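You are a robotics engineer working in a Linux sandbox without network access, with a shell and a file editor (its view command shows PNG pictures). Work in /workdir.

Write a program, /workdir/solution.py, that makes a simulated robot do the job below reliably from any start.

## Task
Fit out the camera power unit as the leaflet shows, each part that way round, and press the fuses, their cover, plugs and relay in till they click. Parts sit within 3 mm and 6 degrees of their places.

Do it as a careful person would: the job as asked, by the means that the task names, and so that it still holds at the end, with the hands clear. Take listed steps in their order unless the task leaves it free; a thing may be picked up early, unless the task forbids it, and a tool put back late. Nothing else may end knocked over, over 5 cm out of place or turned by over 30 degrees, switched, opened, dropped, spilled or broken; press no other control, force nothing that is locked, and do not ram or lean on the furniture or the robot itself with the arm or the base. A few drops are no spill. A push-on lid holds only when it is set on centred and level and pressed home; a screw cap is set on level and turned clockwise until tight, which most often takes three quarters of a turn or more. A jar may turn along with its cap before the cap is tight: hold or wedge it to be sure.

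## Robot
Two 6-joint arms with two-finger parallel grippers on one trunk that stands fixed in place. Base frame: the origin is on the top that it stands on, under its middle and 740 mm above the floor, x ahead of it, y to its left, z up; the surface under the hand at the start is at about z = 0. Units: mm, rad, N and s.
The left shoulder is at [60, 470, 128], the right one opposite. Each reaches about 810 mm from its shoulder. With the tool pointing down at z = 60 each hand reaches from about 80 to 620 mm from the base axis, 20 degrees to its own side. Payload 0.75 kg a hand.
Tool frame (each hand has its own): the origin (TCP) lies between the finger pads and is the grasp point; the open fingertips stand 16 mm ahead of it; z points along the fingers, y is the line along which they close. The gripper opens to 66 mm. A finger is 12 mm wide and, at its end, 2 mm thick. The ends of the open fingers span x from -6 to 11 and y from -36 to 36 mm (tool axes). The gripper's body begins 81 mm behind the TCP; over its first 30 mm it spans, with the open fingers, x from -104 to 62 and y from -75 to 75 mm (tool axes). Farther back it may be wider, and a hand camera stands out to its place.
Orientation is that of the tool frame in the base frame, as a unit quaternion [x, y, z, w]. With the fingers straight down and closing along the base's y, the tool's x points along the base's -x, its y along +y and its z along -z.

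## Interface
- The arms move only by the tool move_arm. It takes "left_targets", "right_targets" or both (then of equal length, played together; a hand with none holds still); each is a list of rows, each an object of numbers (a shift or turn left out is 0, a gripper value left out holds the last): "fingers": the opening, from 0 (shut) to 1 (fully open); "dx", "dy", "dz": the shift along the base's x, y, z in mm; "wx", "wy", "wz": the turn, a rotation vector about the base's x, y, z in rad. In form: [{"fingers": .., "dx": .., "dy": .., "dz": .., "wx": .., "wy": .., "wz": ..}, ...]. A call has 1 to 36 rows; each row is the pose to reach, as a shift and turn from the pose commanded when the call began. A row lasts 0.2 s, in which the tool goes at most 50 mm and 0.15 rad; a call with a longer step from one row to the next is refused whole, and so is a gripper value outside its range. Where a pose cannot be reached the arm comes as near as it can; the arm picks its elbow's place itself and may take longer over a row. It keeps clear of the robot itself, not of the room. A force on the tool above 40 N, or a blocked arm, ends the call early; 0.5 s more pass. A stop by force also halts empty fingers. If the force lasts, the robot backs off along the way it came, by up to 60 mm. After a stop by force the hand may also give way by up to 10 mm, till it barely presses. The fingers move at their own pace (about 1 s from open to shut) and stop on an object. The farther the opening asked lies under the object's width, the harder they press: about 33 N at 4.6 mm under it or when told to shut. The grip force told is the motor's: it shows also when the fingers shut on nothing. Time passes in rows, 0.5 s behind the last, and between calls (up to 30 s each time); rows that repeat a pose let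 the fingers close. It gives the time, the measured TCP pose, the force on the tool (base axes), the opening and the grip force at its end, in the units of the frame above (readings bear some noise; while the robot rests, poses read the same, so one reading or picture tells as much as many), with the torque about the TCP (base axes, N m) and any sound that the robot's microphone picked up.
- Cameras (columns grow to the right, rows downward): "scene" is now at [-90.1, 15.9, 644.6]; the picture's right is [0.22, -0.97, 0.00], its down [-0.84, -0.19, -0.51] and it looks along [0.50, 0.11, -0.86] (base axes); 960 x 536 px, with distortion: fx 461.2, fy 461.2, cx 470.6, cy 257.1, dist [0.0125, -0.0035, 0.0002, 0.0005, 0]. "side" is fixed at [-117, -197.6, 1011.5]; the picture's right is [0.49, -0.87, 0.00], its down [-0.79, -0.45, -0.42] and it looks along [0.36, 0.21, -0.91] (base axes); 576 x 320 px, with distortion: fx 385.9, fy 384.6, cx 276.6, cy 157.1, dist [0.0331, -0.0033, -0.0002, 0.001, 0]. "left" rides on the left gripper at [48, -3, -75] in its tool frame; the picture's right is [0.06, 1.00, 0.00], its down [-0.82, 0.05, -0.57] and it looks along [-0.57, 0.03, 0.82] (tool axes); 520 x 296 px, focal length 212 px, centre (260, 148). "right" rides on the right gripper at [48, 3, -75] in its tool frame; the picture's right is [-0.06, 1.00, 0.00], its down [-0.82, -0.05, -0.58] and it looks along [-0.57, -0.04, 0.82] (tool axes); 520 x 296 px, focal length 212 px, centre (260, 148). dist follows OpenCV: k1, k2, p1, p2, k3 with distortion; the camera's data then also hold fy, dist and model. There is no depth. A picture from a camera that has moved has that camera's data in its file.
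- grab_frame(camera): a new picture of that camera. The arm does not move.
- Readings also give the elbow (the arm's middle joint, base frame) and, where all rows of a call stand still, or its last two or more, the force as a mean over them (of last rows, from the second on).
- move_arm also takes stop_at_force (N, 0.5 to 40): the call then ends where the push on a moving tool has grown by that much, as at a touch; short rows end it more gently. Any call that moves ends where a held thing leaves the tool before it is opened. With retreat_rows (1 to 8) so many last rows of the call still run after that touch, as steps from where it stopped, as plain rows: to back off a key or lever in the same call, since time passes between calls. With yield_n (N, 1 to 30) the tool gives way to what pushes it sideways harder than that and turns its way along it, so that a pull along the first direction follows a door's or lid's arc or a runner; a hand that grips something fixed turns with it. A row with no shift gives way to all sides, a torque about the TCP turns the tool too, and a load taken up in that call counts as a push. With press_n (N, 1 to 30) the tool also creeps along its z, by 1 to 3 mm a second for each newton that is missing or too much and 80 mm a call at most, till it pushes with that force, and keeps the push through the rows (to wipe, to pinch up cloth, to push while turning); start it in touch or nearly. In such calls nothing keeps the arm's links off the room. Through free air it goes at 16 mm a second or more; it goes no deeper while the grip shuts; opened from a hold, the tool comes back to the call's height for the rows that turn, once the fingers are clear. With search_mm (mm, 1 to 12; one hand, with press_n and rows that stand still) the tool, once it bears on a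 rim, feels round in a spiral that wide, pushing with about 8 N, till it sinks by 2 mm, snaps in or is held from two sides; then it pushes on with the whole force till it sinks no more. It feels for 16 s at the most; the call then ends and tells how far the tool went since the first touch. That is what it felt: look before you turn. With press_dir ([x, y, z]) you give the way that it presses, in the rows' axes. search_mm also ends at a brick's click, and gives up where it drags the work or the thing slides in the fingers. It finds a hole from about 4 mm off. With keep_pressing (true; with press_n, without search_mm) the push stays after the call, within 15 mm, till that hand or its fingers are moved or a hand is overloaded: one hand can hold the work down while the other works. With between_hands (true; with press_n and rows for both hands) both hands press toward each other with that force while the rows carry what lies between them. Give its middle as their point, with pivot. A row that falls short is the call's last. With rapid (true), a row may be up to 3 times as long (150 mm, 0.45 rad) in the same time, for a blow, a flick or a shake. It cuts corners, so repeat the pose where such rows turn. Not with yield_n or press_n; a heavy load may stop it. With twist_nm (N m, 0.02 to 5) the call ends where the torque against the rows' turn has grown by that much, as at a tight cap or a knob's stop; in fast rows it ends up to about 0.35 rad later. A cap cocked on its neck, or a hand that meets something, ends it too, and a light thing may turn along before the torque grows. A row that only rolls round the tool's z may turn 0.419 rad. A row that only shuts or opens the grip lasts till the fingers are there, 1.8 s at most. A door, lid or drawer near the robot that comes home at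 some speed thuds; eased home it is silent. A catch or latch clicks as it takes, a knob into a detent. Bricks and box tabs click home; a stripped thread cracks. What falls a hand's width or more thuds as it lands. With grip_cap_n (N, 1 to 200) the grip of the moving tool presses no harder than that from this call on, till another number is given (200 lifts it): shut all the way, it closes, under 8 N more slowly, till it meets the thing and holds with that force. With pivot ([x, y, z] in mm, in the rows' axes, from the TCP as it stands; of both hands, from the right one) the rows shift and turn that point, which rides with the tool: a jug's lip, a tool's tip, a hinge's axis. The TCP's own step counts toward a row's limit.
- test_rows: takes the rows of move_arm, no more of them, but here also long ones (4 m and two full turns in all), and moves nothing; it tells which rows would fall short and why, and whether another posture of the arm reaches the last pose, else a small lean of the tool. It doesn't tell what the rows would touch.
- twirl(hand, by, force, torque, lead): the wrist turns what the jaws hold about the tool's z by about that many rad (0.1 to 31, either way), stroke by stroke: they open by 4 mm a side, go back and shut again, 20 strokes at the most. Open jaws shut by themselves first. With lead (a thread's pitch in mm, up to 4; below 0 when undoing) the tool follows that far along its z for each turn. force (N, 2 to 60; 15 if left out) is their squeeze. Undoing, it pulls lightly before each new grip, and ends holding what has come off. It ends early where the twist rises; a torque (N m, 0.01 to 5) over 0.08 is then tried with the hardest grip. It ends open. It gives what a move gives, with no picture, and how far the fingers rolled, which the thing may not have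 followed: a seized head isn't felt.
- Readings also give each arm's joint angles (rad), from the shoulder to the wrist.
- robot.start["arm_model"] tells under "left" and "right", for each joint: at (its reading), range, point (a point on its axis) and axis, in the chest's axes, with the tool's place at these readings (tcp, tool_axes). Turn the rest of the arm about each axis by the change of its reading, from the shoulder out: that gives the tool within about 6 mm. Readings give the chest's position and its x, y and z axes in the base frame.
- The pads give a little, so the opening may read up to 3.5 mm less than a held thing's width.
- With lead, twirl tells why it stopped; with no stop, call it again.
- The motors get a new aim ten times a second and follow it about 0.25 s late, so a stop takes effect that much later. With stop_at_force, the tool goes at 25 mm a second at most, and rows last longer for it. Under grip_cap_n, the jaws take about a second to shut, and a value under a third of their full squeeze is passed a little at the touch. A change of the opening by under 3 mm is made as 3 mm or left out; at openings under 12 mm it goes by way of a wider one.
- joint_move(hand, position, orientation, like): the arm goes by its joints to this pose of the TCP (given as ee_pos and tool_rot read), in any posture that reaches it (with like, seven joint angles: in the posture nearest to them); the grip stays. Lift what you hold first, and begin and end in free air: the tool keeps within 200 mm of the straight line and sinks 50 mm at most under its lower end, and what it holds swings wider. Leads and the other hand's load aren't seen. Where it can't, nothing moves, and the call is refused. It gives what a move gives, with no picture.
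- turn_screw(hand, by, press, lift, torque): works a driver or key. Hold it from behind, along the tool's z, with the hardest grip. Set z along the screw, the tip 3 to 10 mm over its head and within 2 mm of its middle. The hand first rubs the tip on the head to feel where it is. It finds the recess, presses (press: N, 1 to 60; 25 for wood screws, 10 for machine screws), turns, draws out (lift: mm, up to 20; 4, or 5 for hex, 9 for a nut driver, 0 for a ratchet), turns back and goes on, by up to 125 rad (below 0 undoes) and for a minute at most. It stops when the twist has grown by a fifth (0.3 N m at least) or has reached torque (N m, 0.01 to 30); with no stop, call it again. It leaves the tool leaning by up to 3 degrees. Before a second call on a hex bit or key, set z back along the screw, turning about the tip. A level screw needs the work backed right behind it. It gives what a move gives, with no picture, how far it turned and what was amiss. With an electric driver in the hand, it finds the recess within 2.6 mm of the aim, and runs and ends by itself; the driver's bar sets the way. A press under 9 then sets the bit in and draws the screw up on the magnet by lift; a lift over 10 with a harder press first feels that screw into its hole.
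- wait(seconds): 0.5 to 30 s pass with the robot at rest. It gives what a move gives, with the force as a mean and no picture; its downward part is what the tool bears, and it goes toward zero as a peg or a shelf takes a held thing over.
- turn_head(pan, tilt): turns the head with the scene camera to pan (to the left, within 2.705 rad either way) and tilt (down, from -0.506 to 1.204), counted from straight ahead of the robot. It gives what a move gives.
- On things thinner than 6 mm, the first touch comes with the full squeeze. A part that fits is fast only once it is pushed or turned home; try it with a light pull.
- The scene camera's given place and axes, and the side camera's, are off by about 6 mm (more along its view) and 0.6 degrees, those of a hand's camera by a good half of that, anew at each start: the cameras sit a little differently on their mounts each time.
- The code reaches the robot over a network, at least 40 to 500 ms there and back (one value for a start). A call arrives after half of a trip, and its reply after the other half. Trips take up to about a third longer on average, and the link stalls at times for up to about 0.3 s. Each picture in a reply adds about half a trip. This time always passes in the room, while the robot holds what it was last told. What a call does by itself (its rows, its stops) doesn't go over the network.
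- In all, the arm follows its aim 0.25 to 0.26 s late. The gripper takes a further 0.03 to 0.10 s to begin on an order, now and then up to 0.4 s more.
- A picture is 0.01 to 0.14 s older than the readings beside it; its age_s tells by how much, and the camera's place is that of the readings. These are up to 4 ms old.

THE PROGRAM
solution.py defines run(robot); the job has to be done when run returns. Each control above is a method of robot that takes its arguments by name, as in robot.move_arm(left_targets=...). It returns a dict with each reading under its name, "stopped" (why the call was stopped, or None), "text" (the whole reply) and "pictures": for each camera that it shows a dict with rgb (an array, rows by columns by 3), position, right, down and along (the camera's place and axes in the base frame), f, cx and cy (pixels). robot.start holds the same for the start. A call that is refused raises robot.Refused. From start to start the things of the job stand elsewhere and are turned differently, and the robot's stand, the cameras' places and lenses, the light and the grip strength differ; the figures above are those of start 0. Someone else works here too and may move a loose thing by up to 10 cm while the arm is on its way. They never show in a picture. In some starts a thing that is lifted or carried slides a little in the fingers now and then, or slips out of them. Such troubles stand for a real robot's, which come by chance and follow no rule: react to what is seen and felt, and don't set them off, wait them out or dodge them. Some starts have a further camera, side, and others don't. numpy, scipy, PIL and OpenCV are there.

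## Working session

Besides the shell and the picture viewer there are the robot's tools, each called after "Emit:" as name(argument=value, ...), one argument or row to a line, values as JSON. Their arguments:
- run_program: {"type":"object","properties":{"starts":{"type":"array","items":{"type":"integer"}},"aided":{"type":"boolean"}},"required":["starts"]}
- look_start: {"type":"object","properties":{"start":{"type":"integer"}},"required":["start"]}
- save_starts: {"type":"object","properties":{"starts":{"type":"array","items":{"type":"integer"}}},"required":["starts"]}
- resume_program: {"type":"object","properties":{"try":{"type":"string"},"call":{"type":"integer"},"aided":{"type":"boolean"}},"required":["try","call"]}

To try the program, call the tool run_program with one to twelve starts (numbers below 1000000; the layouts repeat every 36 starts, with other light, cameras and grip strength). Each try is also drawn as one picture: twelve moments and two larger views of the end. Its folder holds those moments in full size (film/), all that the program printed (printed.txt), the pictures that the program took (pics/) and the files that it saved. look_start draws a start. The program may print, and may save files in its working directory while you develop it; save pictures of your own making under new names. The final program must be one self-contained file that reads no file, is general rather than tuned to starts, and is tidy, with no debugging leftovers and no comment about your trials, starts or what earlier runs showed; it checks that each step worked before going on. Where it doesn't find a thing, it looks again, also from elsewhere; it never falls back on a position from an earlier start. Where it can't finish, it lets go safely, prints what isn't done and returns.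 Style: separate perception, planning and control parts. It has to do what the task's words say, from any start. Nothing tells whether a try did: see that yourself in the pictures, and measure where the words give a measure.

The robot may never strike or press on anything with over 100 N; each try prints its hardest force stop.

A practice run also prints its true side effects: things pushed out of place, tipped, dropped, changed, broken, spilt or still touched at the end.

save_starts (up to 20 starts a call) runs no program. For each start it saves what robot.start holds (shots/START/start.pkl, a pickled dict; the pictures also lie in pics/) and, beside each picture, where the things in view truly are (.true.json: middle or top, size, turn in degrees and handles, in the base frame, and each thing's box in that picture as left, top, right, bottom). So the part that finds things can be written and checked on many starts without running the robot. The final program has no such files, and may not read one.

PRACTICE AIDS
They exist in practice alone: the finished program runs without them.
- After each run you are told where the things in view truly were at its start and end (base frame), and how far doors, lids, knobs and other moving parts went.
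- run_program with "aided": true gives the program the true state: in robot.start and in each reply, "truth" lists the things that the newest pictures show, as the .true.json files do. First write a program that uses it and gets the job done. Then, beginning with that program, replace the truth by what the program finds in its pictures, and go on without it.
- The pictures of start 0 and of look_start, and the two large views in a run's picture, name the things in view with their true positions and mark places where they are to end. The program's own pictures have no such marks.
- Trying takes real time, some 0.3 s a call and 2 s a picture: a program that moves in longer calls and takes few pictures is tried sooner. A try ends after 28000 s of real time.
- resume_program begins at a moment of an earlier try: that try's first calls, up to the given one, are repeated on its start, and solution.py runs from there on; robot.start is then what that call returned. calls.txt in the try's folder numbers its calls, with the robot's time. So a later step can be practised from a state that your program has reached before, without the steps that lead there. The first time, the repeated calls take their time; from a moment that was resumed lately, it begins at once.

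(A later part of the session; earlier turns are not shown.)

```bash
cd /workdir && wc -l src/*.py && cat src/70_job.py
```

```text
    90 src/10_geometry.py
    98 src/20_kinematics.py
   219 src/30_shapes.py
   262 src/40_vision.py
    96 src/42_hand.py
   108 src/44_parts.py
   218 src/46_survey.py
   108 src/48_scene.py
   191 src/50_planning.py
   226 src/52_grips.py
   255 src/60_control.py
   375 src/70_job.py
  2246 total


# ======================================================================================
# The job
# ======================================================================================

ATTEMPTS = 8


class Job:
    """Takes the leaflet's steps in their order, and checks each before the next."""

    def __init__(self, robot):
        self.scene = Scene()
        self.cell = Cell(robot, self.scene)
        self.left, self.hold = self.cell.arms["left"], None

    def run(self):
        for parts in (self.scene.parts[:self.scene.parts.index(self.scene.cover)], self.scene.parts):
            for _ in range(3):
                if not all(part.done or self.attempt(self.fit, part) for part in parts):
                    return
                for part in self.scene.within_reach():
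                    self.attempt(self.check, part)
                if all(part.done for part in parts):
                    break
            else:
                return

    def attempt(self, step, *arguments):
        for earlier in range(ATTEMPTS):
            try:
                if earlier:
                    self.get_clear()
                    self.cell.survey()
                step(*arguments)
                return True
            except (Trouble, self.cell.robot.Refused) as trouble:
                trace("TROUBLE", trouble)  #dev
        return False

    def finish(self):
        self.get_clear()
        for side in self.cell.arms:
            self.attempt(self.cell.park, side)
        missing = [part.kind.name for part in self.scene.parts if not part.done]
        print("Not done: " + ", ".join(missing) if missing else "All parts are fitted.")

    def get_clear(self):
        """After trouble: lays down what is held, and takes the hands out of touch."""
        hold = self.hold
        try:
            if hold is not None and hold.arm.set_gap(0) and hold.arm.gap > 2:
                hold.arm.rise(max(5.0, 45 - hold.pose[2, 3]))
                self.put(spare_place(self.cell.planners[hold.arm.side], hold.part, hold.origin, hold.tool, hold.grip.width))
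        except (Trouble, self.cell.robot.Refused) as trouble:
            trace("TROUBLE in clearing", trouble)  #dev
            pass
        if self.hold is not None:
            self.hold.part.last_seen, self.hold.part.tumbled = apply(self.hold.pose, self.hold.part.shape.centre), True
            self.let_go()
        for arm in self.cell.arms.values():
            if arm.pose[2, 3] < 70:
                arm.rise(70 - arm.pose[2, 3])

    def fit(self, part):
        checkpoint("fit " + part.kind.name, self)  #dev
        if not part.seated:
            self.find(part)
            for _ in range(5):
                move = self.choose(part)
                if move is None:
                    break
                self.pick(part, move)
                if move.place is None:
                    self.insert()
                    break
                self.put(move.place)
            else:
                raise Trouble("it can't be brought into a hold that fits")
        self.secure(part)

    def check(self, part):
        checkpoint("check " + part.kind.name, self)  #dev
        if part.seated:
            self.secure(part)

    # Finding

    def find(self, part):
        """Gets a rough pose of the part: from the head, else by going over the table with the hands."""
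        self.cell.survey()
        if self.scene.chassis.pose is None:
            raise Trouble("the chassis is not in sight")
        self.cell.calibrate("left")
        for place in self.hiding_places(part) if part.pose is None else ():
            side = "left" if place[1] > -80 else "right"
            self.cell.calibrate(side)
            try:
                picture = self.cell.view(side, place, 230)
            except Trouble:
                continue
            keep("search " + part.kind.name, picture)  #dev
            self.scene.seek(part, picture)
            if part.pose is not None:
                return self.scene.note_clutter()
        if part.pose is None:
            self.scene.missed.clear()
            part.tumbled = True
            raise Trouble("it is nowhere to be seen")

    def hiding_places(self, part):
        places = [] if part.last_seen is None else [part.last_seen]
        places += [thing.centre for thing in self.scene.clutter if thing.shape.size.max() < 160]
        places += [thing.centre for thing in self.scene.stand()] + [self.scene.chassis.centre]
        rows = [(x, y, 0) for row, y in enumerate(range(540, -400, -170)) for x in (110, 280, 450)[::(-1) ** row]]
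        return [np.r_[place[:2], 10.0] for place in places + rows]

    def choose(self, part):
        """Measures the part with the hand that is to take it, and plans that move; None if it turns out to be in its seat."""
        side = "left" if part.centre[1] > -40 or any(self.handling(part).picks("left")) else "right"
        self.locate(side, part)
        for seat in seats_of(part, np.eye(4)):
            off = step_between(self.scene.chassis.pose @ seat, part.pose)
            if np.linalg.norm(off[:2]) < 2.5 and off[2] < part.kind.rim - 2 and np.linalg.norm(off[3:]) < 10 * DEG:
                part.seat, part.seated = seat, True
                return None
        move = self.handling(part).next_move(["left", "right"])
        if move is not None and move.side != side:
            self.locate(move.side, part)
            move = self.handling(part).next_move([move.side])
        if move is None:
            raise Trouble("there is no way to take it")
        return move

    def handling(self, part):
        return Handling(self.cell.planners, part, self.scene.chassis.pose)

    def locate(self, side, part):
        """Measures a part's pose from two sides, and from a third where its two ends are hard to tell apart."""
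        self.cell.calibrate(side)
        kind, centre, pictures = part.kind, part.centre, []
        part.last_seen = centre
        while len(pictures) < 3:
            pictures.append(self.cell.view(side, centre, 145 if kind.small else 205, pictures, [part]))
            if len(pictures) > 1:
                score, lead, fit = recognise(pictures, part)
                tint = np.mean([colour_match(picture, kind, fit.pose) for picture in pictures])
                trace("located", kind.name, side, "score", score, "lead", lead, "tint", tint, fit.share, fit.count, apply(fit.pose, part.shape.centre), fit.pose[2, :3], "was", centre)  #dev
                if lead > 0.1 or (score > 0.5 and lead > 0.04):
                    break
        for picture in pictures: keep("look " + kind.name, picture, [(kind.name, fit.pose)])  #dev
        if score < (0.4 if kind.small else 0.25) or fit.share < 0.45 or tint < 0.03:
            self.scene.missed.append((kind, centre))
            part.tumbled |= sum(other is kind for other, _ in self.scene.missed) > 1
            raise Trouble("it is not where it seemed to be")
        part.pose, part.doubt = fit.pose, 0.0
        self.scene.sight_neighbours(pictures, part)

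    # Taking and laying down

    def pick(self, part, move):
        arm, grip, shape = self.cell.arms[move.side], move.grip, part.kind.fine
        trace("pick", part.kind.name, move.side, "cost", move.cost, "gap", move.gap, "depth", grip.depth, "width", grip.width, (part.pose @ grip.pose)[:3, 2], "staged" if move.place is not None else "")  #dev
        self.cell.travel(move.side, shift(z=grip.depth + 14) @ part.pose @ grip.pose, move.gap)
        picture = arm.look()
        fit = fit_closely(picture, shape, part.pose, [1.5, 1.5, 0.3], 0.015, picture.pose[:3, :3])
        trace("  above", fit.share, step_between(part.pose, fit.pose) * D, "ev", evidence(picture, shape, fit.pose))  #dev
        keep("above " + part.kind.name, picture, [(part.kind.name, fit.pose)])  #dev
        if evidence(picture, shape, fit.pose) < 0.3:
            raise Trouble("it is no longer there")
        part.pose, goal = fit.pose, fit.pose @ grip.pose
        for height in (grip.depth + 3, 2.5, -0.7, -1.2, -2.0):
            if not arm.move(shift(z=height) @ goal, 6, free=height > 0):
                raise Trouble("the hand met something on its way down")
            if height < 0 and step_between(goal, arm.pose)[2] < 0.2 * grip.depth:
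                break
        off = step_between(np.eye(4), inverse(goal) @ arm.pose)
        trace("  down", height, step_between(goal, arm.pose) * D, arm.force)  #dev
        if step_between(goal, arm.pose)[2] > 0.7 * grip.depth:
            raise Trouble("the fingers do not get down beside it")
        grasp = grip.pose @ shift(off[0], 0, off[2]) @ turn(1, off[4])
        self.hold = hold = Hold(arm, part, grip, part.pose, grasp, grasp)
        arm.set_gap(0)
        trace("  shut", arm.gap, step_between(goal, arm.pose) * D)  #dev
        if not hold.firm():
            self.let_go()
            raise Trouble("the fingers did not shut on it as they should")
        arm.move(shift(z=22) @ goal, 6)
        self.hear(part)
        part.seated = part.clicked = False
        self.regard(1.0)
        hold.grasp = hold.tool

    def regard(self, doubt):
        """Looks at the held part and notes how it sits in the fingers; gives the picture."""
        hold = self.hold
        if not hold.firm():
            raise Trouble("it has slipped out")
        picture = hold.arm.look(hold.grip.width + 2.5)
        downs = np.unique([[0, 0, -1], (-hold.pose[:3, :3] @ hold.origin[2, :3]).round(1)], axis=0)
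        slides = [down * length for down in downs for length in np.arange(3, hold.grip.depth + 5, 2.5)]
        score, hold.part.pose = fit_held(picture, hold.arm.pose, hold.part.kind.fine, hold.grasp, doubt, slides)
        hold.tool = inverse(hold.part.pose) @ hold.arm.pose
        slid = np.linalg.norm(apply(inverse(hold.tool) - inverse(hold.grasp), hold.part.shape.centre)) > 3.5
        hold.loose |= slid or score < 0.25
        trace("  held", hold.arm.gap, "SLID" if slid else "LOOSE" if hold.loose else "", step_between(inverse(hold.grasp), inverse(hold.tool)) * D, "ev", score)  #dev
        keep("held " + hold.part.kind.name, picture, [(hold.part.kind.name, hold.part.pose)], tool=hold.arm.pose, gap=hold.arm.gap, grasp=hold.grasp, doubt=doubt, chassis=self.scene.chassis.pose)  #dev
        if slid:
            hold.grasp = hold.tool
        return picture

    def put(self, place):
        hold = self.hold
        self.cell.travel(hold.arm.side, shift(z=14) @ place @ hold.tool, None, hold)
        self.regard(0.7)
        for height in (3, -0.7):
            hold.arm.move(shift(z=height) @ place @ hold.tool, 5, free=height > 0)
        hold.part.pose = place
        self.let_go()

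    def let_go(self):
        hold, self.hold = self.hold, None
        top = apply(hold.pose, hold.part.shape.corners)[:, 2].max()
        hold.arm.set_gap(min(FULL_GAP, max(hold.arm.gap, hold.grip.width) + 9))
        hold.arm.rise(max(0.0, top - apply(hold.arm.pose, TIP_CORNERS)[:, 2].min()) + 18, 6)

    # Fitting

    def insert(self):
        """Sets the held part into its seat, and lets it go once it is caught there."""
        hold, arm, chassis = self.hold, self.left, self.scene.chassis
        part, kind = hold.part, hold.part.kind
        way = best_seat(self.cell.planners["left"], part, chassis.pose, hold.tool, hold.grip.width)[0]
        if way is None:
            raise Trouble("held like this, it does not go into its seat")
        part.seat = seats_of(part, np.eye(4))[way]

        def goal(height):
            return shift(z=height) @ chassis.pose @ part.seat @ hold.tool

        def aim_anew():
            if not self.scene.sight_chassis(self.regard(0.5)):
                raise Trouble("the chassis is not where it was")
            trace("  off seat", off() * D, arm.force, truth_note(self, part))  #dev

        def off():
            return step_between(goal(0), arm.pose)

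        def caught():
            return off()[2] < kind.rim if self.hear(part) else -3 < off()[2] < kind.catch and np.linalg.norm(off()[:2]) < 3

        def lower():
            for height in kind.rim + np.array([3, 2, 1, 0.5]):
                if not arm.move(goal(height), 4) or np.linalg.norm(off()[:2]) < 0.6 or off()[2] > height + 3:
                    break
            trace("  lined up", height, off() * D)  #dev
            for height in np.arange(kind.rim - 2, kind.entry - (0.5 if kind.thin else 3), -2.5):
                if not arm.move(goal(height), 3, free=False) or off()[2] > height + 3.5:
                    break
            trace("  lowered", height, off() * D, arm.force)  #dev
            if not kind.thin and not caught():
                arm.feel_in(10 if kind.clicks else 6)
            if kind.clicks and not self.hear(part) and off()[2] < kind.rim - 1.5:
                self.bear_down(part, goal(0), 16, -1 if kind.thin else -3, 1.6 if kind.thin else 4.0)

        self.cell.travel("left", goal(kind.rim + 14), None, hold)
        checkpoint("insert " + kind.name, self)  #dev
        for step in (lambda: arm.move(goal(kind.rim + 6), 4), lower, lambda: arm.rise(kind.rim + 12 - off()[2], 4)) * 4:
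            aim_anew()
            if caught():
                arm.push(arm.pose, 3)
                part.seated = True
                return self.let_go()
            if hold.loose:
                raise Trouble("it has moved in the fingers")
            step()
        raise Trouble("it does not find its way into its seat")

    def hear(self, part):
        """Whether the part at hand has clicked in. After a pop no part is trusted to be fast."""
        while self.left.sounds:
            sound = self.left.sounds.pop(0)
            for other in self.scene.within_reach() if sound == "pop" else ():
                other.clicked = False
            part.clicked |= sound == "snap"
        return part.clicked

    def bear_down(self, part, goal, most, lowest, aside):
        """Pushes harder and harder, up to this force, till the part clicks or the tool gets this far under or off its goal."""
        arm, clicked, lean = self.left, self.hear(part), np.zeros(2)
        off = step_between(goal, arm.pose)
        for force in range(6, most + 1, 5):
            going = arm.push(shift(*lean, max(0.0, off[2])) @ goal, force)
            off = step_between(goal, arm.pose)
            trace("  push", force, off * D, arm.force, lean)  #dev
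            astray = off[2] < lowest or (force > 6 and np.linalg.norm(off[:2]) > aside)
            if astray or not going or np.linalg.norm(arm.force) > 32 or self.hear(part) > clicked:
                break
            lean = np.clip(lean - 0.5 * off[:2], -3, 3)

    def inspect(self, part):
        """Measures a part in the chassis; gives its step from its seat, or None if it doesn't show there."""
        picture = self.left.look()
        if not self.scene.sight_chassis(picture):
            raise Trouble("the chassis is not where it was")
        seat, shape = self.scene.chassis.pose @ part.seat, part.kind.fine
        picture = picture.without([other for other in self.scene.within_reach() if hides(other, part, picture)])
        poses = [fit_closely(picture, shape, shift(z=height) @ seat, [1, 1, 3], 0.03).pose for height in (0, 3, 6, 9)]
        scores = [evidence(picture, shape, pose) for pose in poses]
        part.pose = poses[int(np.argmax(scores))]
        if part.kind.thin and not self.hear(part):
            part.pose = fit_rocked(picture, shape, seat, part.pose)
        trace("  inspect", part.kind.name, step_between(seat, part.pose) * D, "ev", (100 * np.array(scores)).astype(int), truth_note(self, part))  #dev
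        keep("inspect " + part.kind.name, picture, [(part.kind.name, part.pose), ("chassis", self.scene.chassis.pose)])  #dev
        trusted = self.hear(part) or not part.kind.small or clearness(picture, shape, part.pose) > 0.7
        return step_between(seat, part.pose) if trusted and evidence(picture, shape, part.pose) > 0.35 else None

    def secure(self, part):
        """Checks a part that was let go in its seat, and presses it till it is fast; takes it out again if it won't be."""
        seat, kind = self.scene.chassis.pose @ part.seat, part.kind
        tool, gap = pressing_tool(self.cell.planners["left"], part, seat, self.left.q)
        self.cell.travel("left", shift(z=26) @ seat @ tool, FULL_GAP)
        for presses in range(3):
            off = self.inspect(part)
            if off is None:
                part.seated, part.done, part.last_seen = False, False, part.centre
                raise Trouble("it is not in its seat")
            tilt = np.linalg.norm(off[3:5])
            home = presses == 2 and off[2] < 1.3 and np.linalg.norm(off[:2]) < 1.5 and tilt < 4 * DEG
            fast = not kind.clicks or (self.hear(part) and (presses or part.done)) or home
            if fast and off[2] < 2.8:
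                part.clicked, part.done = kind.clicks, True
                return
            if not kind.clicks or presses == 2 or tilt > 11 * DEG:
                break
            self.press(part, tool, gap, max(0.0, off[2]))
        part.done = False
        self.refit(part)

    def press(self, part, tool, gap, above):
        arm, goal = self.left, self.scene.chassis.pose @ part.seat @ tool
        arm.move(shift(z=above + 12) @ goal, 6)
        arm.set_gap(gap)
        for height in (above + 6, above + 2, above):
            arm.move(shift(z=height) @ goal, 4, free=height > above)
        self.bear_down(part, goal, 11 if self.hear(part) else 26, -4, 4.0)
        arm.rise(26 - step_between(goal, arm.pose)[2], 6)
        arm.set_gap(FULL_GAP)

    def refit(self, part):
        """Lifts a part that sits badly, and sets it in once more."""
        move = self.handling(part).fitting_move()
        if move is not None:
            self.pick(part, move)
            self.insert()
        raise Trouble("it did not sit right")


def hides(other, part, picture):
    """Whether one part stands between the camera and another."""
    eye = picture.pose[:3, 3]
    rays = (apply(part.pose, part.shape.corners) - eye) @ other.pose[:3, :3]
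    return other is not part and (other.shape.cast(apply(inverse(other.pose), eye), rays)[0] < 1).any()


def run(robot):
    robot = Counted(robot)  #dev
    job = Job(robot)
    job = resumed(job)  #dev
    try:
        job.run()
    finally:
        job.finish()
        judge(robot)  #dev
```

```bash
cd /workdir && cat src/10_geometry.py src/20_kinematics.py src/30_shapes.py
```

```text
"""Fits out the camera power unit: supply, battery, fuses, fuse cover, plugs and relay.

The file is made of five parts: geometry and models, perception, planning, control, and the job.
Lengths are in mm and angles in rad; a pose is a 4 x 4 matrix, in the base frame unless said otherwise.
"""
from dataclasses import dataclass, field

import cv2
import numpy as np
from scipy.optimize import least_squares
from scipy.spatial.transform import Rotation

cv2.setNumThreads(1)
DEG = np.pi / 180


# ======================================================================================
# Geometry and models
# ======================================================================================

def make_pose(position=(0, 0, 0), rotation=None):
    pose = np.eye(4)
    pose[:3, 3] = position
    if rotation is not None:
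        pose[:3, :3] = rotation
    return pose


def shift(x=0.0, y=0.0, z=0.0):
    return make_pose((x, y, z))


def turn(axis, angle):
    """The turn about axis 0, 1 or 2, as a pose."""
    pose, (i, j) = np.eye(4), ((axis + 1) % 3, (axis + 2) % 3)
    pose[i, i] = pose[j, j] = np.cos(angle)
    pose[j, i] = np.sin(angle)
    pose[i, j] = -pose[j, i]
    return pose


def inverse(pose):
    return make_pose(-pose[:3, :3].T @ pose[:3, 3], pose[:3, :3].T)


def apply(pose, points):
    return np.asarray(points, float) @ pose[:3, :3].T + pose[:3, 3]


def moved(pose, step):
    """The pose after a shift and a turn about its own origin, both in base axes."""
    return make_pose(pose[:3, 3] + step[:3], cv2.Rodrigues(np.array(step[3:], float))[0] @ pose[:3, :3])


def step_between(start, end):
    """The step with which `moved` takes start to end."""
    return np.r_[end[:3, 3] - start[:3, 3], Rotation.from_matrix(end[:3, :3] @ start[:3, :3].T).as_rotvec()]


def heading(vector):
    return np.arctan2(vector[1], vector[0])


def unit(vector):
    return vector / np.maximum(np.linalg.norm(vector, axis=-1, keepdims=True), 1e-9)


def skew(v):
    return np.array([[0, -v[2], v[1]], [v[2], 0, -v[0]], [-v[1], v[0], 0]])


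def belief(shifts, turns, axes=np.eye(3)):
    """The information matrix of a pose that is known to these deviations along and about the axes."""
    frame = np.kron(np.eye(2), axes)
    return frame @ np.diag(1 / np.r_[np.ones(3) * shifts, np.ones(3) * turns] ** 2) @ frame.T


def held_at(information, lever):
    """The information about a pose, given that about a point which lies at this lever from its origin."""
    carry = np.eye(6)
    carry[:3, 3:] = -skew(lever)
    return carry.T @ information @ carry


def eased(rows):
    return (1 - np.cos(np.linspace(0, np.pi, rows + 1)[1:])) / 2


DOWN = turn(1, np.pi)


JOINT_LIMITS = np.array([[-3.05, 3.05], [-1.8, 1.22], [0.035, 3.1], [-3.05, 3.05], [-1.83, 2.19], [-3.05, 3.05]])
UPPER_ARM, FOREARM, HAND = np.array([59.55, 0.0, 300.0]), 300.0, 199.74
FLANGE = turn(1, np.pi / 2)
STIFFNESS = np.array([147.0, 240.0, 290.0, 72.0, 105.0, 9.0])
FULL_GAP, WIDEST = 66.0, 58.0


class Kinematics:
    """One arm: where its motors say the tool is, and where the tool truly is once the errors are known.

    The errors are six joint offsets, the give of four joints under gravity, a step of the
    tool on the wrist and a step of the arm's foot.
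    """

    ERROR_SIZES = np.r_[0.03, 0.03, 0.03, 0.06, 0.05, 0.06, 0.001, 0.002, 0.008, 0.008,
                        0.6, 0.6, 0.8, 0.006, 0.006, 0.006, 1.0, 1.0, 1.0, 0.002, 0.002, 0.002]
    USUAL_ERRORS = np.r_[np.zeros(6), 0.0, -0.002, -0.007, -0.005, np.zeros(12)]

    def __init__(self, side):
        self.sign = -1 if side == "left" else 1
        self.foot = shift(60.0, -470.0 * self.sign, 127.9)
        along, right = unit(np.array([-0.575, -0.0342 * self.sign, 0.8175])), np.array([-0.06 * self.sign, 0.998, 0.0])
        right = unit(right - along * (right @ along))
        self.read_mount = make_pose((48.0, 2.8 * self.sign, -74.9 + 0.6 * (self.sign > 0)),
                                    np.c_[right, np.cross(along, right), along])
        self.mount = self.read_mount
        self.errors = self.USUAL_ERRORS

    def note_camera(self, tool, place):
        """Takes in how far the camera's given place stands out along its view."""
        out = apply(inverse(tool @ self.read_mount), place)[2]
        self.mount = self.read_mount = self.read_mount @ shift(z=out * (abs(out) > 1))

    def frames(self, q):
        """The poses of the six joints and of the tool."""
        steps = (turn(2, self.sign * q[0]), turn(1, q[1]), shift(*UPPER_ARM) @ turn(1, q[2] - np.pi / 2),
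                 shift(FOREARM) @ turn(0, self.sign * q[3]), turn(1, q[4]), turn(0, self.sign * q[5]),
                 shift(HAND) @ FLANGE)
        frames = [self.foot @ steps[0]]
        for step in steps[1:]:
            frames.append(frames[-1] @ step)
        return frames

    def read_pose(self, q):
        return self.frames(q)[-1]

    def jacobian(self, q):
        frames = np.array(self.frames(q))
        axes = frames[range(6), :3, (2, 1, 1, 0, 1, 0)] * np.array([self.sign, 1, 1, self.sign, 1, self.sign])[:, None]
        return np.c_[np.cross(axes, frames[6, :3, 3] - frames[:6, :3, 3]), axes].T

    def push_slopes(self, q, point):
        """How far a point of the tool moves with each joint; turned over, the joints' torques for a force there."""
        slopes = self.jacobian(q)
        return slopes[:3] + np.cross(slopes[3:].T, self.read_pose(q)[:3, :3] @ point).T

    def read_joints(self, pose):
        """The joint angles, elbow up and wrist bent down, at which this pose is read; None out of reach."""
        wrist = pose[:3, 3] - HAND * pose[:3, 2] - self.foot[:3, 3]
        reach, upper, crook = np.linalg.norm(wrist), np.linalg.norm(UPPER_ARM), np.arctan2(UPPER_ARM[0], UPPER_ARM[2])
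        if not 20 < reach < upper + FOREARM:
            return None
        shoulder = np.arccos(wrist[2] / reach) - crook
        shoulder -= np.arccos((upper ** 2 + reach ** 2 - FOREARM ** 2) / (2 * upper * reach))
        elbow = np.pi + crook - np.arccos((upper ** 2 + FOREARM ** 2 - reach ** 2) / (2 * upper * FOREARM))
        hand = (turn(2, heading(wrist)) @ turn(1, shoulder + elbow - np.pi / 2)).T @ pose @ FLANGE.T
        return np.array([self.sign * heading(wrist), shoulder, elbow, self.sign * np.arctan2(hand[1, 0], -hand[2, 0]),
                         np.arccos(np.clip(hand[0, 0], -1, 1)), self.sign * np.arctan2(hand[0, 1], hand[0, 2])])

    @staticmethod
    def weight_torques(q):
        """About what gravity puts on each joint, in N m."""
        slope = q[1] + q[2] - np.pi / 2
        to_elbow, to_wrist = 0.3 * np.sin(q[1]) + 0.06 * np.cos(q[1]), 0.3 * np.cos(slope)
        hand = 0.79 * (np.cos(slope) * np.cos(q[4]) - np.sin(slope) * np.cos(q[3]) * np.sin(q[4]))
        roll = -0.79 * np.cos(slope) * np.sin(q[3]) * np.sin(q[4])
        pitch = 0.79 * (np.cos(slope) * np.cos(q[3]) * np.cos(q[4]) - np.sin(slope) * np.sin(q[4]))
        return np.array([0.0, 23.3 * to_elbow + 13.7 * to_wrist + hand, 13.7 * to_wrist + hand, roll, pitch, 0.0])

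    def _joint_errors(self, q, errors):
        return errors[:6] + np.r_[0, errors[6:10], 0] * self.weight_torques(q)

    def true_pose(self, q, errors=None):
        errors = self.errors if errors is None else errors
        arm = inverse(self.foot) @ self.read_pose(q + self._joint_errors(q, errors))
        return moved(self.foot, errors[16:]) @ arm @ moved(np.eye(4), errors[10:16])

    def true_joints(self, pose):
        """The joint readings at which the tool truly has this pose; None out of reach."""
        arm = inverse(moved(self.foot, self.errors[16:])) @ pose @ inverse(moved(np.eye(4), self.errors[10:16]))
        q = self.read_joints(self.foot @ arm)
        if q is None:
            return None
        return q - self._joint_errors(q - self._joint_errors(q, self.errors), self.errors)

    def move_foot(self, change):
        self.errors = np.r_[self.errors[:16], step_between(self.foot, change @ moved(self.foot, self.errors[16:]))]

TABLE, WHITE, STEEL, BLACK = (185, 185, 185), (235, 235, 232), (190, 188, 178), (62, 62, 64)
GREEN, ORANGE, BLUE, RED = (70, 180, 85), (235, 120, 35), (50, 100, 205), (215, 45, 45)
WOOD, BOARD_GREEN, PAPER, GREY = (215, 160, 105), (45, 125, 65), (320, 316, 300), (135, 137, 140)
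FUSE_COLOURS = {"purple": (140, 70, 195), "pink": (235, 120, 165), "orange": (235, 140, 50), "red": RED}
OPPONENT = np.array([[0.2, 0.2, 0.2], [0.7, -0.7, 0.0], [0.4, 0.4, -0.8]])


def corners_of(bounds):
    return bounds[np.indices((2, 2, 2)).reshape(3, -1).T, range(3)]


class Shape:
    """A thing as coloured boxes, with points spread along their edges; its upright faces are darker by `shade`."""

    def __init__(self, boxes, spacing=3.0, shade=0.58):
        self.shade = shade
        self.low, self.high, colours = (np.array(column, float) for column in zip(*boxes))
        self.colours = colours @ OPPONENT.T
        self.bounds = np.array([self.low.min(0), self.high.max(0)])
        self.centre, self.size = self.bounds.mean(0), self.bounds[1] - self.bounds[0]
        self.corners = corners_of(self.bounds)
        points, tangents = [], []
        for low, high in zip(self.low, self.high):
            size = high - low
            for axis in np.flatnonzero(size > 0.8 * spacing):
                spare = min(1.0, size[axis] / 4)
                count = max(1, round((size[axis] - 2) / (spacing * (1 + size[axis] / 40))))
                length, (i, j) = (size[axis] - 2 * spare) / count, ((axis + 1) % 3, (axis + 2) % 3)
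                for u in {high[i], low[i] if size[i] > 0.3 else high[i]}:
                    for v in {high[j], low[j] if size[j] > 0.3 else high[j]}:
                        line = np.empty((count, 3))
                        line[:, i], line[:, j], line[:, axis] = u, v, low[axis] + spare + (np.arange(count) + 0.5) * length
                        points.append(line)
                        tangents.append(np.tile(np.eye(3)[axis] * length / 2, (count, 1)))
        self.points, self.tangents = np.vstack(points), np.vstack(tangents)

    def cast(self, origin, rays):
        """For each ray: how far it gets, the box that it meets and the axis of that face."""
        slopes = (1 / np.where(abs(rays) < 1e-9, 1e-9, rays)).astype("f4").T[:, :, None]
        first = slopes * (self.low - origin).astype("f4").T[:, None]
        second = slopes * (self.high - origin).astype("f4").T[:, None]
        entries = np.minimum(first, second)
        depth = entries.max(0)
        depth[(depth > np.maximum(first, second).min(0)) | (depth < 0)] = np.inf
        each, nearest = np.arange(len(rays)), depth.argmin(1)
        return depth[each, nearest], nearest, entries[:, each, nearest].argmax(0)

    def distances(self, points):
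        beyond = np.maximum(self.low - points[:, None], points[:, None] - self.high)
        return (np.linalg.norm(np.maximum(beyond, 0), axis=2) + np.minimum(beyond.max(2), 0)).min(1)


def resting(shape, rotation):
    """The pose of a thing that rests on the table over the origin, turned like this."""
    pose = rotation @ shift(*-shape.centre)
    return shift(z=-apply(pose, shape.corners)[:, 2].min()) @ pose


def box(x, y, size_x, size_y, bottom, top, colour):
    return [((x - size_x / 2, y - size_y / 2, bottom), (x + size_x / 2, y + size_y / 2, top), colour)]


def pocket(x, y, size_x, size_y, wall, bottom, floor, top, colour):
    boxes = box(x, y, size_x, size_y, bottom, floor, np.multiply(colour, 0.85))
    for side in (-0.5, 0.5):
        boxes += box(x + side * (size_x + wall), y, wall, size_y + 2 * wall, bottom, top, colour)
        boxes += box(x, y + side * (size_y + wall), size_x, wall, bottom, top, colour)
    return boxes


CHANNELS = (91.0, 57.0, 23.0, -11.0)


def chassis_shape():
    board = 10.5
    boxes = pocket(0, 0, 194, 244, 3, 0, 5.6, 18, (222, 220, 210)) + box(-41, 0, 97.6, 229.6, 9, board, BOARD_GREEN)
    boxes += pocket(56.1, 60, 52.7, 99.6, 4.1, 5, 6.3, 16, BLACK) + pocket(56.1, -60, 43.6, 97.4, 4.1, 5, 6.3, 16, BLACK)
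    boxes += pocket(-30, -76, 28.7, 28.7, 3.5, board, 13.0, 22.4, BLACK)
    boxes += box(-28, 40, 3, 126, board, 22.6, BLACK) + box(-4, 40, 3, 126, board, 22.6, BLACK)
    boxes += box(-16, 40, 21, 124, board, 12.6, (35, 35, 35))
    ends = [103.0] + [y + side for y in CHANNELS for side in (3.1, -3.1)] + [-23.0]
    for left, right in zip(ends[::2], ends[1::2]):
        boxes += box(-16, (left + right) / 2, 21, left - right, board, 22.6, BLACK)
    for y, colour in zip(CHANNELS, FUSE_COLOURS.values()):
        boxes += box(-42, y, 12.9, 22.9, board, board + 0.1, colour)
        boxes += pocket(-66, y, 9.8, 15.1, 2.6, board, 12.6, 20.6, (95, 195, 105))
    return Shape(boxes, 3.6)


def stand_shape():
    boxes = box(0, 0, 110, 160, 0, 6, WOOD)
    return Shape(boxes + box(-32, 0, 28, 151, 6, 15, GREY) + box(32, 0, 18, 151, 6, 12.8, GREY))


def fuse_shape(colour):
    boxes = box(0, 0, 5, 19, 6.5, 19, colour) + box(0, 0, 5.1, 3.4, 11.9, 17.5, np.add(colour, WHITE) / 2)
    for side in (-1, 1):
        boxes += box(0, 4.6 * side, 0.8, 5, 0, 6.5, STEEL) + box(0, 7.1 * side, 1.8, 2.3, 19, 19.1, STEEL)
    return Shape(boxes, 2.0)


def plug_shape():
    boxes = box(0, 0, 12, 15.5, 8.3, 22.2, GREEN) + box(0, 0, 9, 13.7, 0, 8.3, GREEN)
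    for y in (-3.9, 3.9):
        boxes += box(0, y, 4.6, 5, 22.2, 22.3, (30, 30, 30))
        boxes += box(-4, y, 2.5, 4.6, 22.2, 23, ORANGE) + box(4, y, 2.5, 4.6, 22.2, 23, ORANGE)
    return Shape(boxes, 2.0)


def relay_shape():
    boxes = box(0, 0, 28, 28, 0, 36, BLUE) + box(0, 0, 28.1, 28.1, 12.3, 13.1, (15, 20, 40))
    return Shape(boxes + box(0, 0, 12.6, 12.6, 36, 36.1, WHITE), 2.5)


def supply_shape(fine):
    boxes = box(-7.3, 0, 84, 51.4, 0, 33.4, WHITE) + box(42, 0, 15, 51.4, 0, 15, WHITE) + box(42.5, 0, 12, 42, 15, 25.5, ORANGE)
    if not fine:
        return Shape(boxes + box(-7.3, 0, 75, 43, 33.4, 33.5, (175, 175, 172)), shade=0.35)
    for row, column in np.ndindex(8, 14):
        boxes += box(-43.3 + 5.32 * column + 2.7 * (row % 2), 19.9 - 5.68 * row, 3.1, 3.1, 33.4, 33.5, (50, 50, 50))
    return Shape(boxes, shade=0.35)


def battery_shape():
    boxes = box(0, 0, 97, 43, 0, 52, BLACK) + box(0, -21.5, 80, 0.2, 10, 42, WHITE) + box(0, 0, 97.1, 43.1, 43.8, 44.6, (15, 15, 15))
    for y, colour in ((-12, RED), (12, BLUE)):
        boxes += box(39.5, y, 12.5, 14, 52, 52.2, colour)
    return Shape(boxes)


def cover_shape():
    return Shape(box(0, 0, 133, 34, 0, 28, (104, 122, 138)), shade=0.08)


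def leaflet_shape():
    """The sheet with its title and its nine pictures; it stands upright here and faces -x."""
    boxes = box(30, 0, 60, 420, 0, 298, PAPER)
    for y, width, bottom, top, grey in ((45, 286, 276, 294, 150), (126, 77, 198, 238, 90), (-18, 87, 185, 223, 190),
                                        (-115, 85, 185, 227, 160), (128, 80, 110, 155, 190), (-5, 80, 110, 155, 190),
                                        (-138, 80, 110, 155, 190), (148, 95, 10, 73, 190), (-5, 100, 23, 80, 100),
                                        (-136, 82, 12, 81, 110)):
        boxes += box(0, y, 0.2, width, bottom, top, (grey, grey, grey))
    return Shape(boxes)


CHASSIS, STAND, LEAFLET = chassis_shape(), stand_shape(), leaflet_shape()
LEAFLET_LEAN = turn(1, 27 * DEG)


@dataclass(eq=False)
class Kind:
    """A kind of part. It stands on z = 0 of its own frame, and the first box of its shape is what is gripped.

    Counted from its seat, it first meets the chassis at the height `rim`, sinks to `entry` with no push, and
    may be let go under `catch`. It is spotted by the colour of its marker box, and measured by its fine shape.
    """
    name: str
    shape: Shape
    ways_round: int
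    grip_depth: float
    rim: float
    entry: float
    catch: float
    clicks: bool = True
    marker: int = 0
    fine: Shape = None

    def __post_init__(self):
        self.fine = self.fine or self.shape
        self.small, self.thin = self.shape.size.max() < 50, self.shape.size.min() < 8
        self.colour = np.linalg.solve(OPPONENT, self.shape.colours[self.marker])


@dataclass(eq=False)
class Thing:
    shape: Shape
    pose: np.ndarray = None
    doubt: float = 0.0

    @property
    def centre(self):
        return apply(self.pose, self.shape.centre)


@dataclass(eq=False)
class Part(Thing):
    kind: Kind = None
    seat: np.ndarray = None
    seated: bool = False
    clicked: bool = False
    done: bool = False
    tumbled: bool = False
    last_seen: np.ndarray = None


def parts_in_order():
    """The leaflet's steps: each part with its seat in the chassis."""
    def part(kind, x, y, z, degrees):
        return Part(kind.shape, kind=kind, seat=shift(x, y, z) @ turn(2, degrees * DEG))

    supply = Kind("supply", supply_shape(False), 1, 18.0, 10.0, 0.0, 3.5, False, 2, supply_shape(True))
    plug = Kind("plug", plug_shape(), 2, 10.5, 7.5, 3.0, 4.6)
    fuses = [Kind(f"{name} fuse", fuse_shape(colour), 2, 7.0, 10.0, 3.0, 5.5) for name, colour in FUSE_COLOURS.items()]
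    return [part(supply, 56.1, 60, 6, 90),
            part(Kind("battery", battery_shape(), 1, 22.0, 10.0, 0.0, 3.5, False), 56.1, -60, 6, -90),
            *(part(fuse, -16, y, 12.6, 90) for fuse, y in zip(fuses, CHANNELS)),
            part(Kind("fuse cover", cover_shape(), 2, 14.0, 12.1, 3.0, 6.2), -16, 40, 10.5, 90),
            *(part(plug, -66, y, 12.6, 0) for y in CHANNELS),
            part(Kind("relay", relay_shape(), 4, 18.0, 9.4, 3.0, 5.2), -30, -76, 13.0, 0)]


def fixtures():
    """The robot's post and the feet of its arms."""
    post = Shape(box(0, 0, 94, 56, 0, 45, BLACK) + box(0, 0, 56, 94, 0, 45, BLACK) + box(0, 0, 78, 78, 0, 60, BLACK)
                 + box(0, 0, 56, 56, 60, 110, BLACK) + box(-18, 0, 76, 44, 110, 200, BLACK) + box(-55, 0, 90, 44, 200, 340, BLACK))
    foot = Shape(box(0, 0, 205, 100, 0, 22, BLACK) + box(0, 0, 100, 205, 0, 22, BLACK) + box(0, 0, 160, 160, 0, 22, BLACK)
                 + box(-30, 0, 180, 110, 22, 85, BLACK))
    return [Thing(post, np.eye(4), 3.0), Thing(foot, shift(60, 470), 3.0), Thing(foot, shift(60, -470), 3.0)]
```

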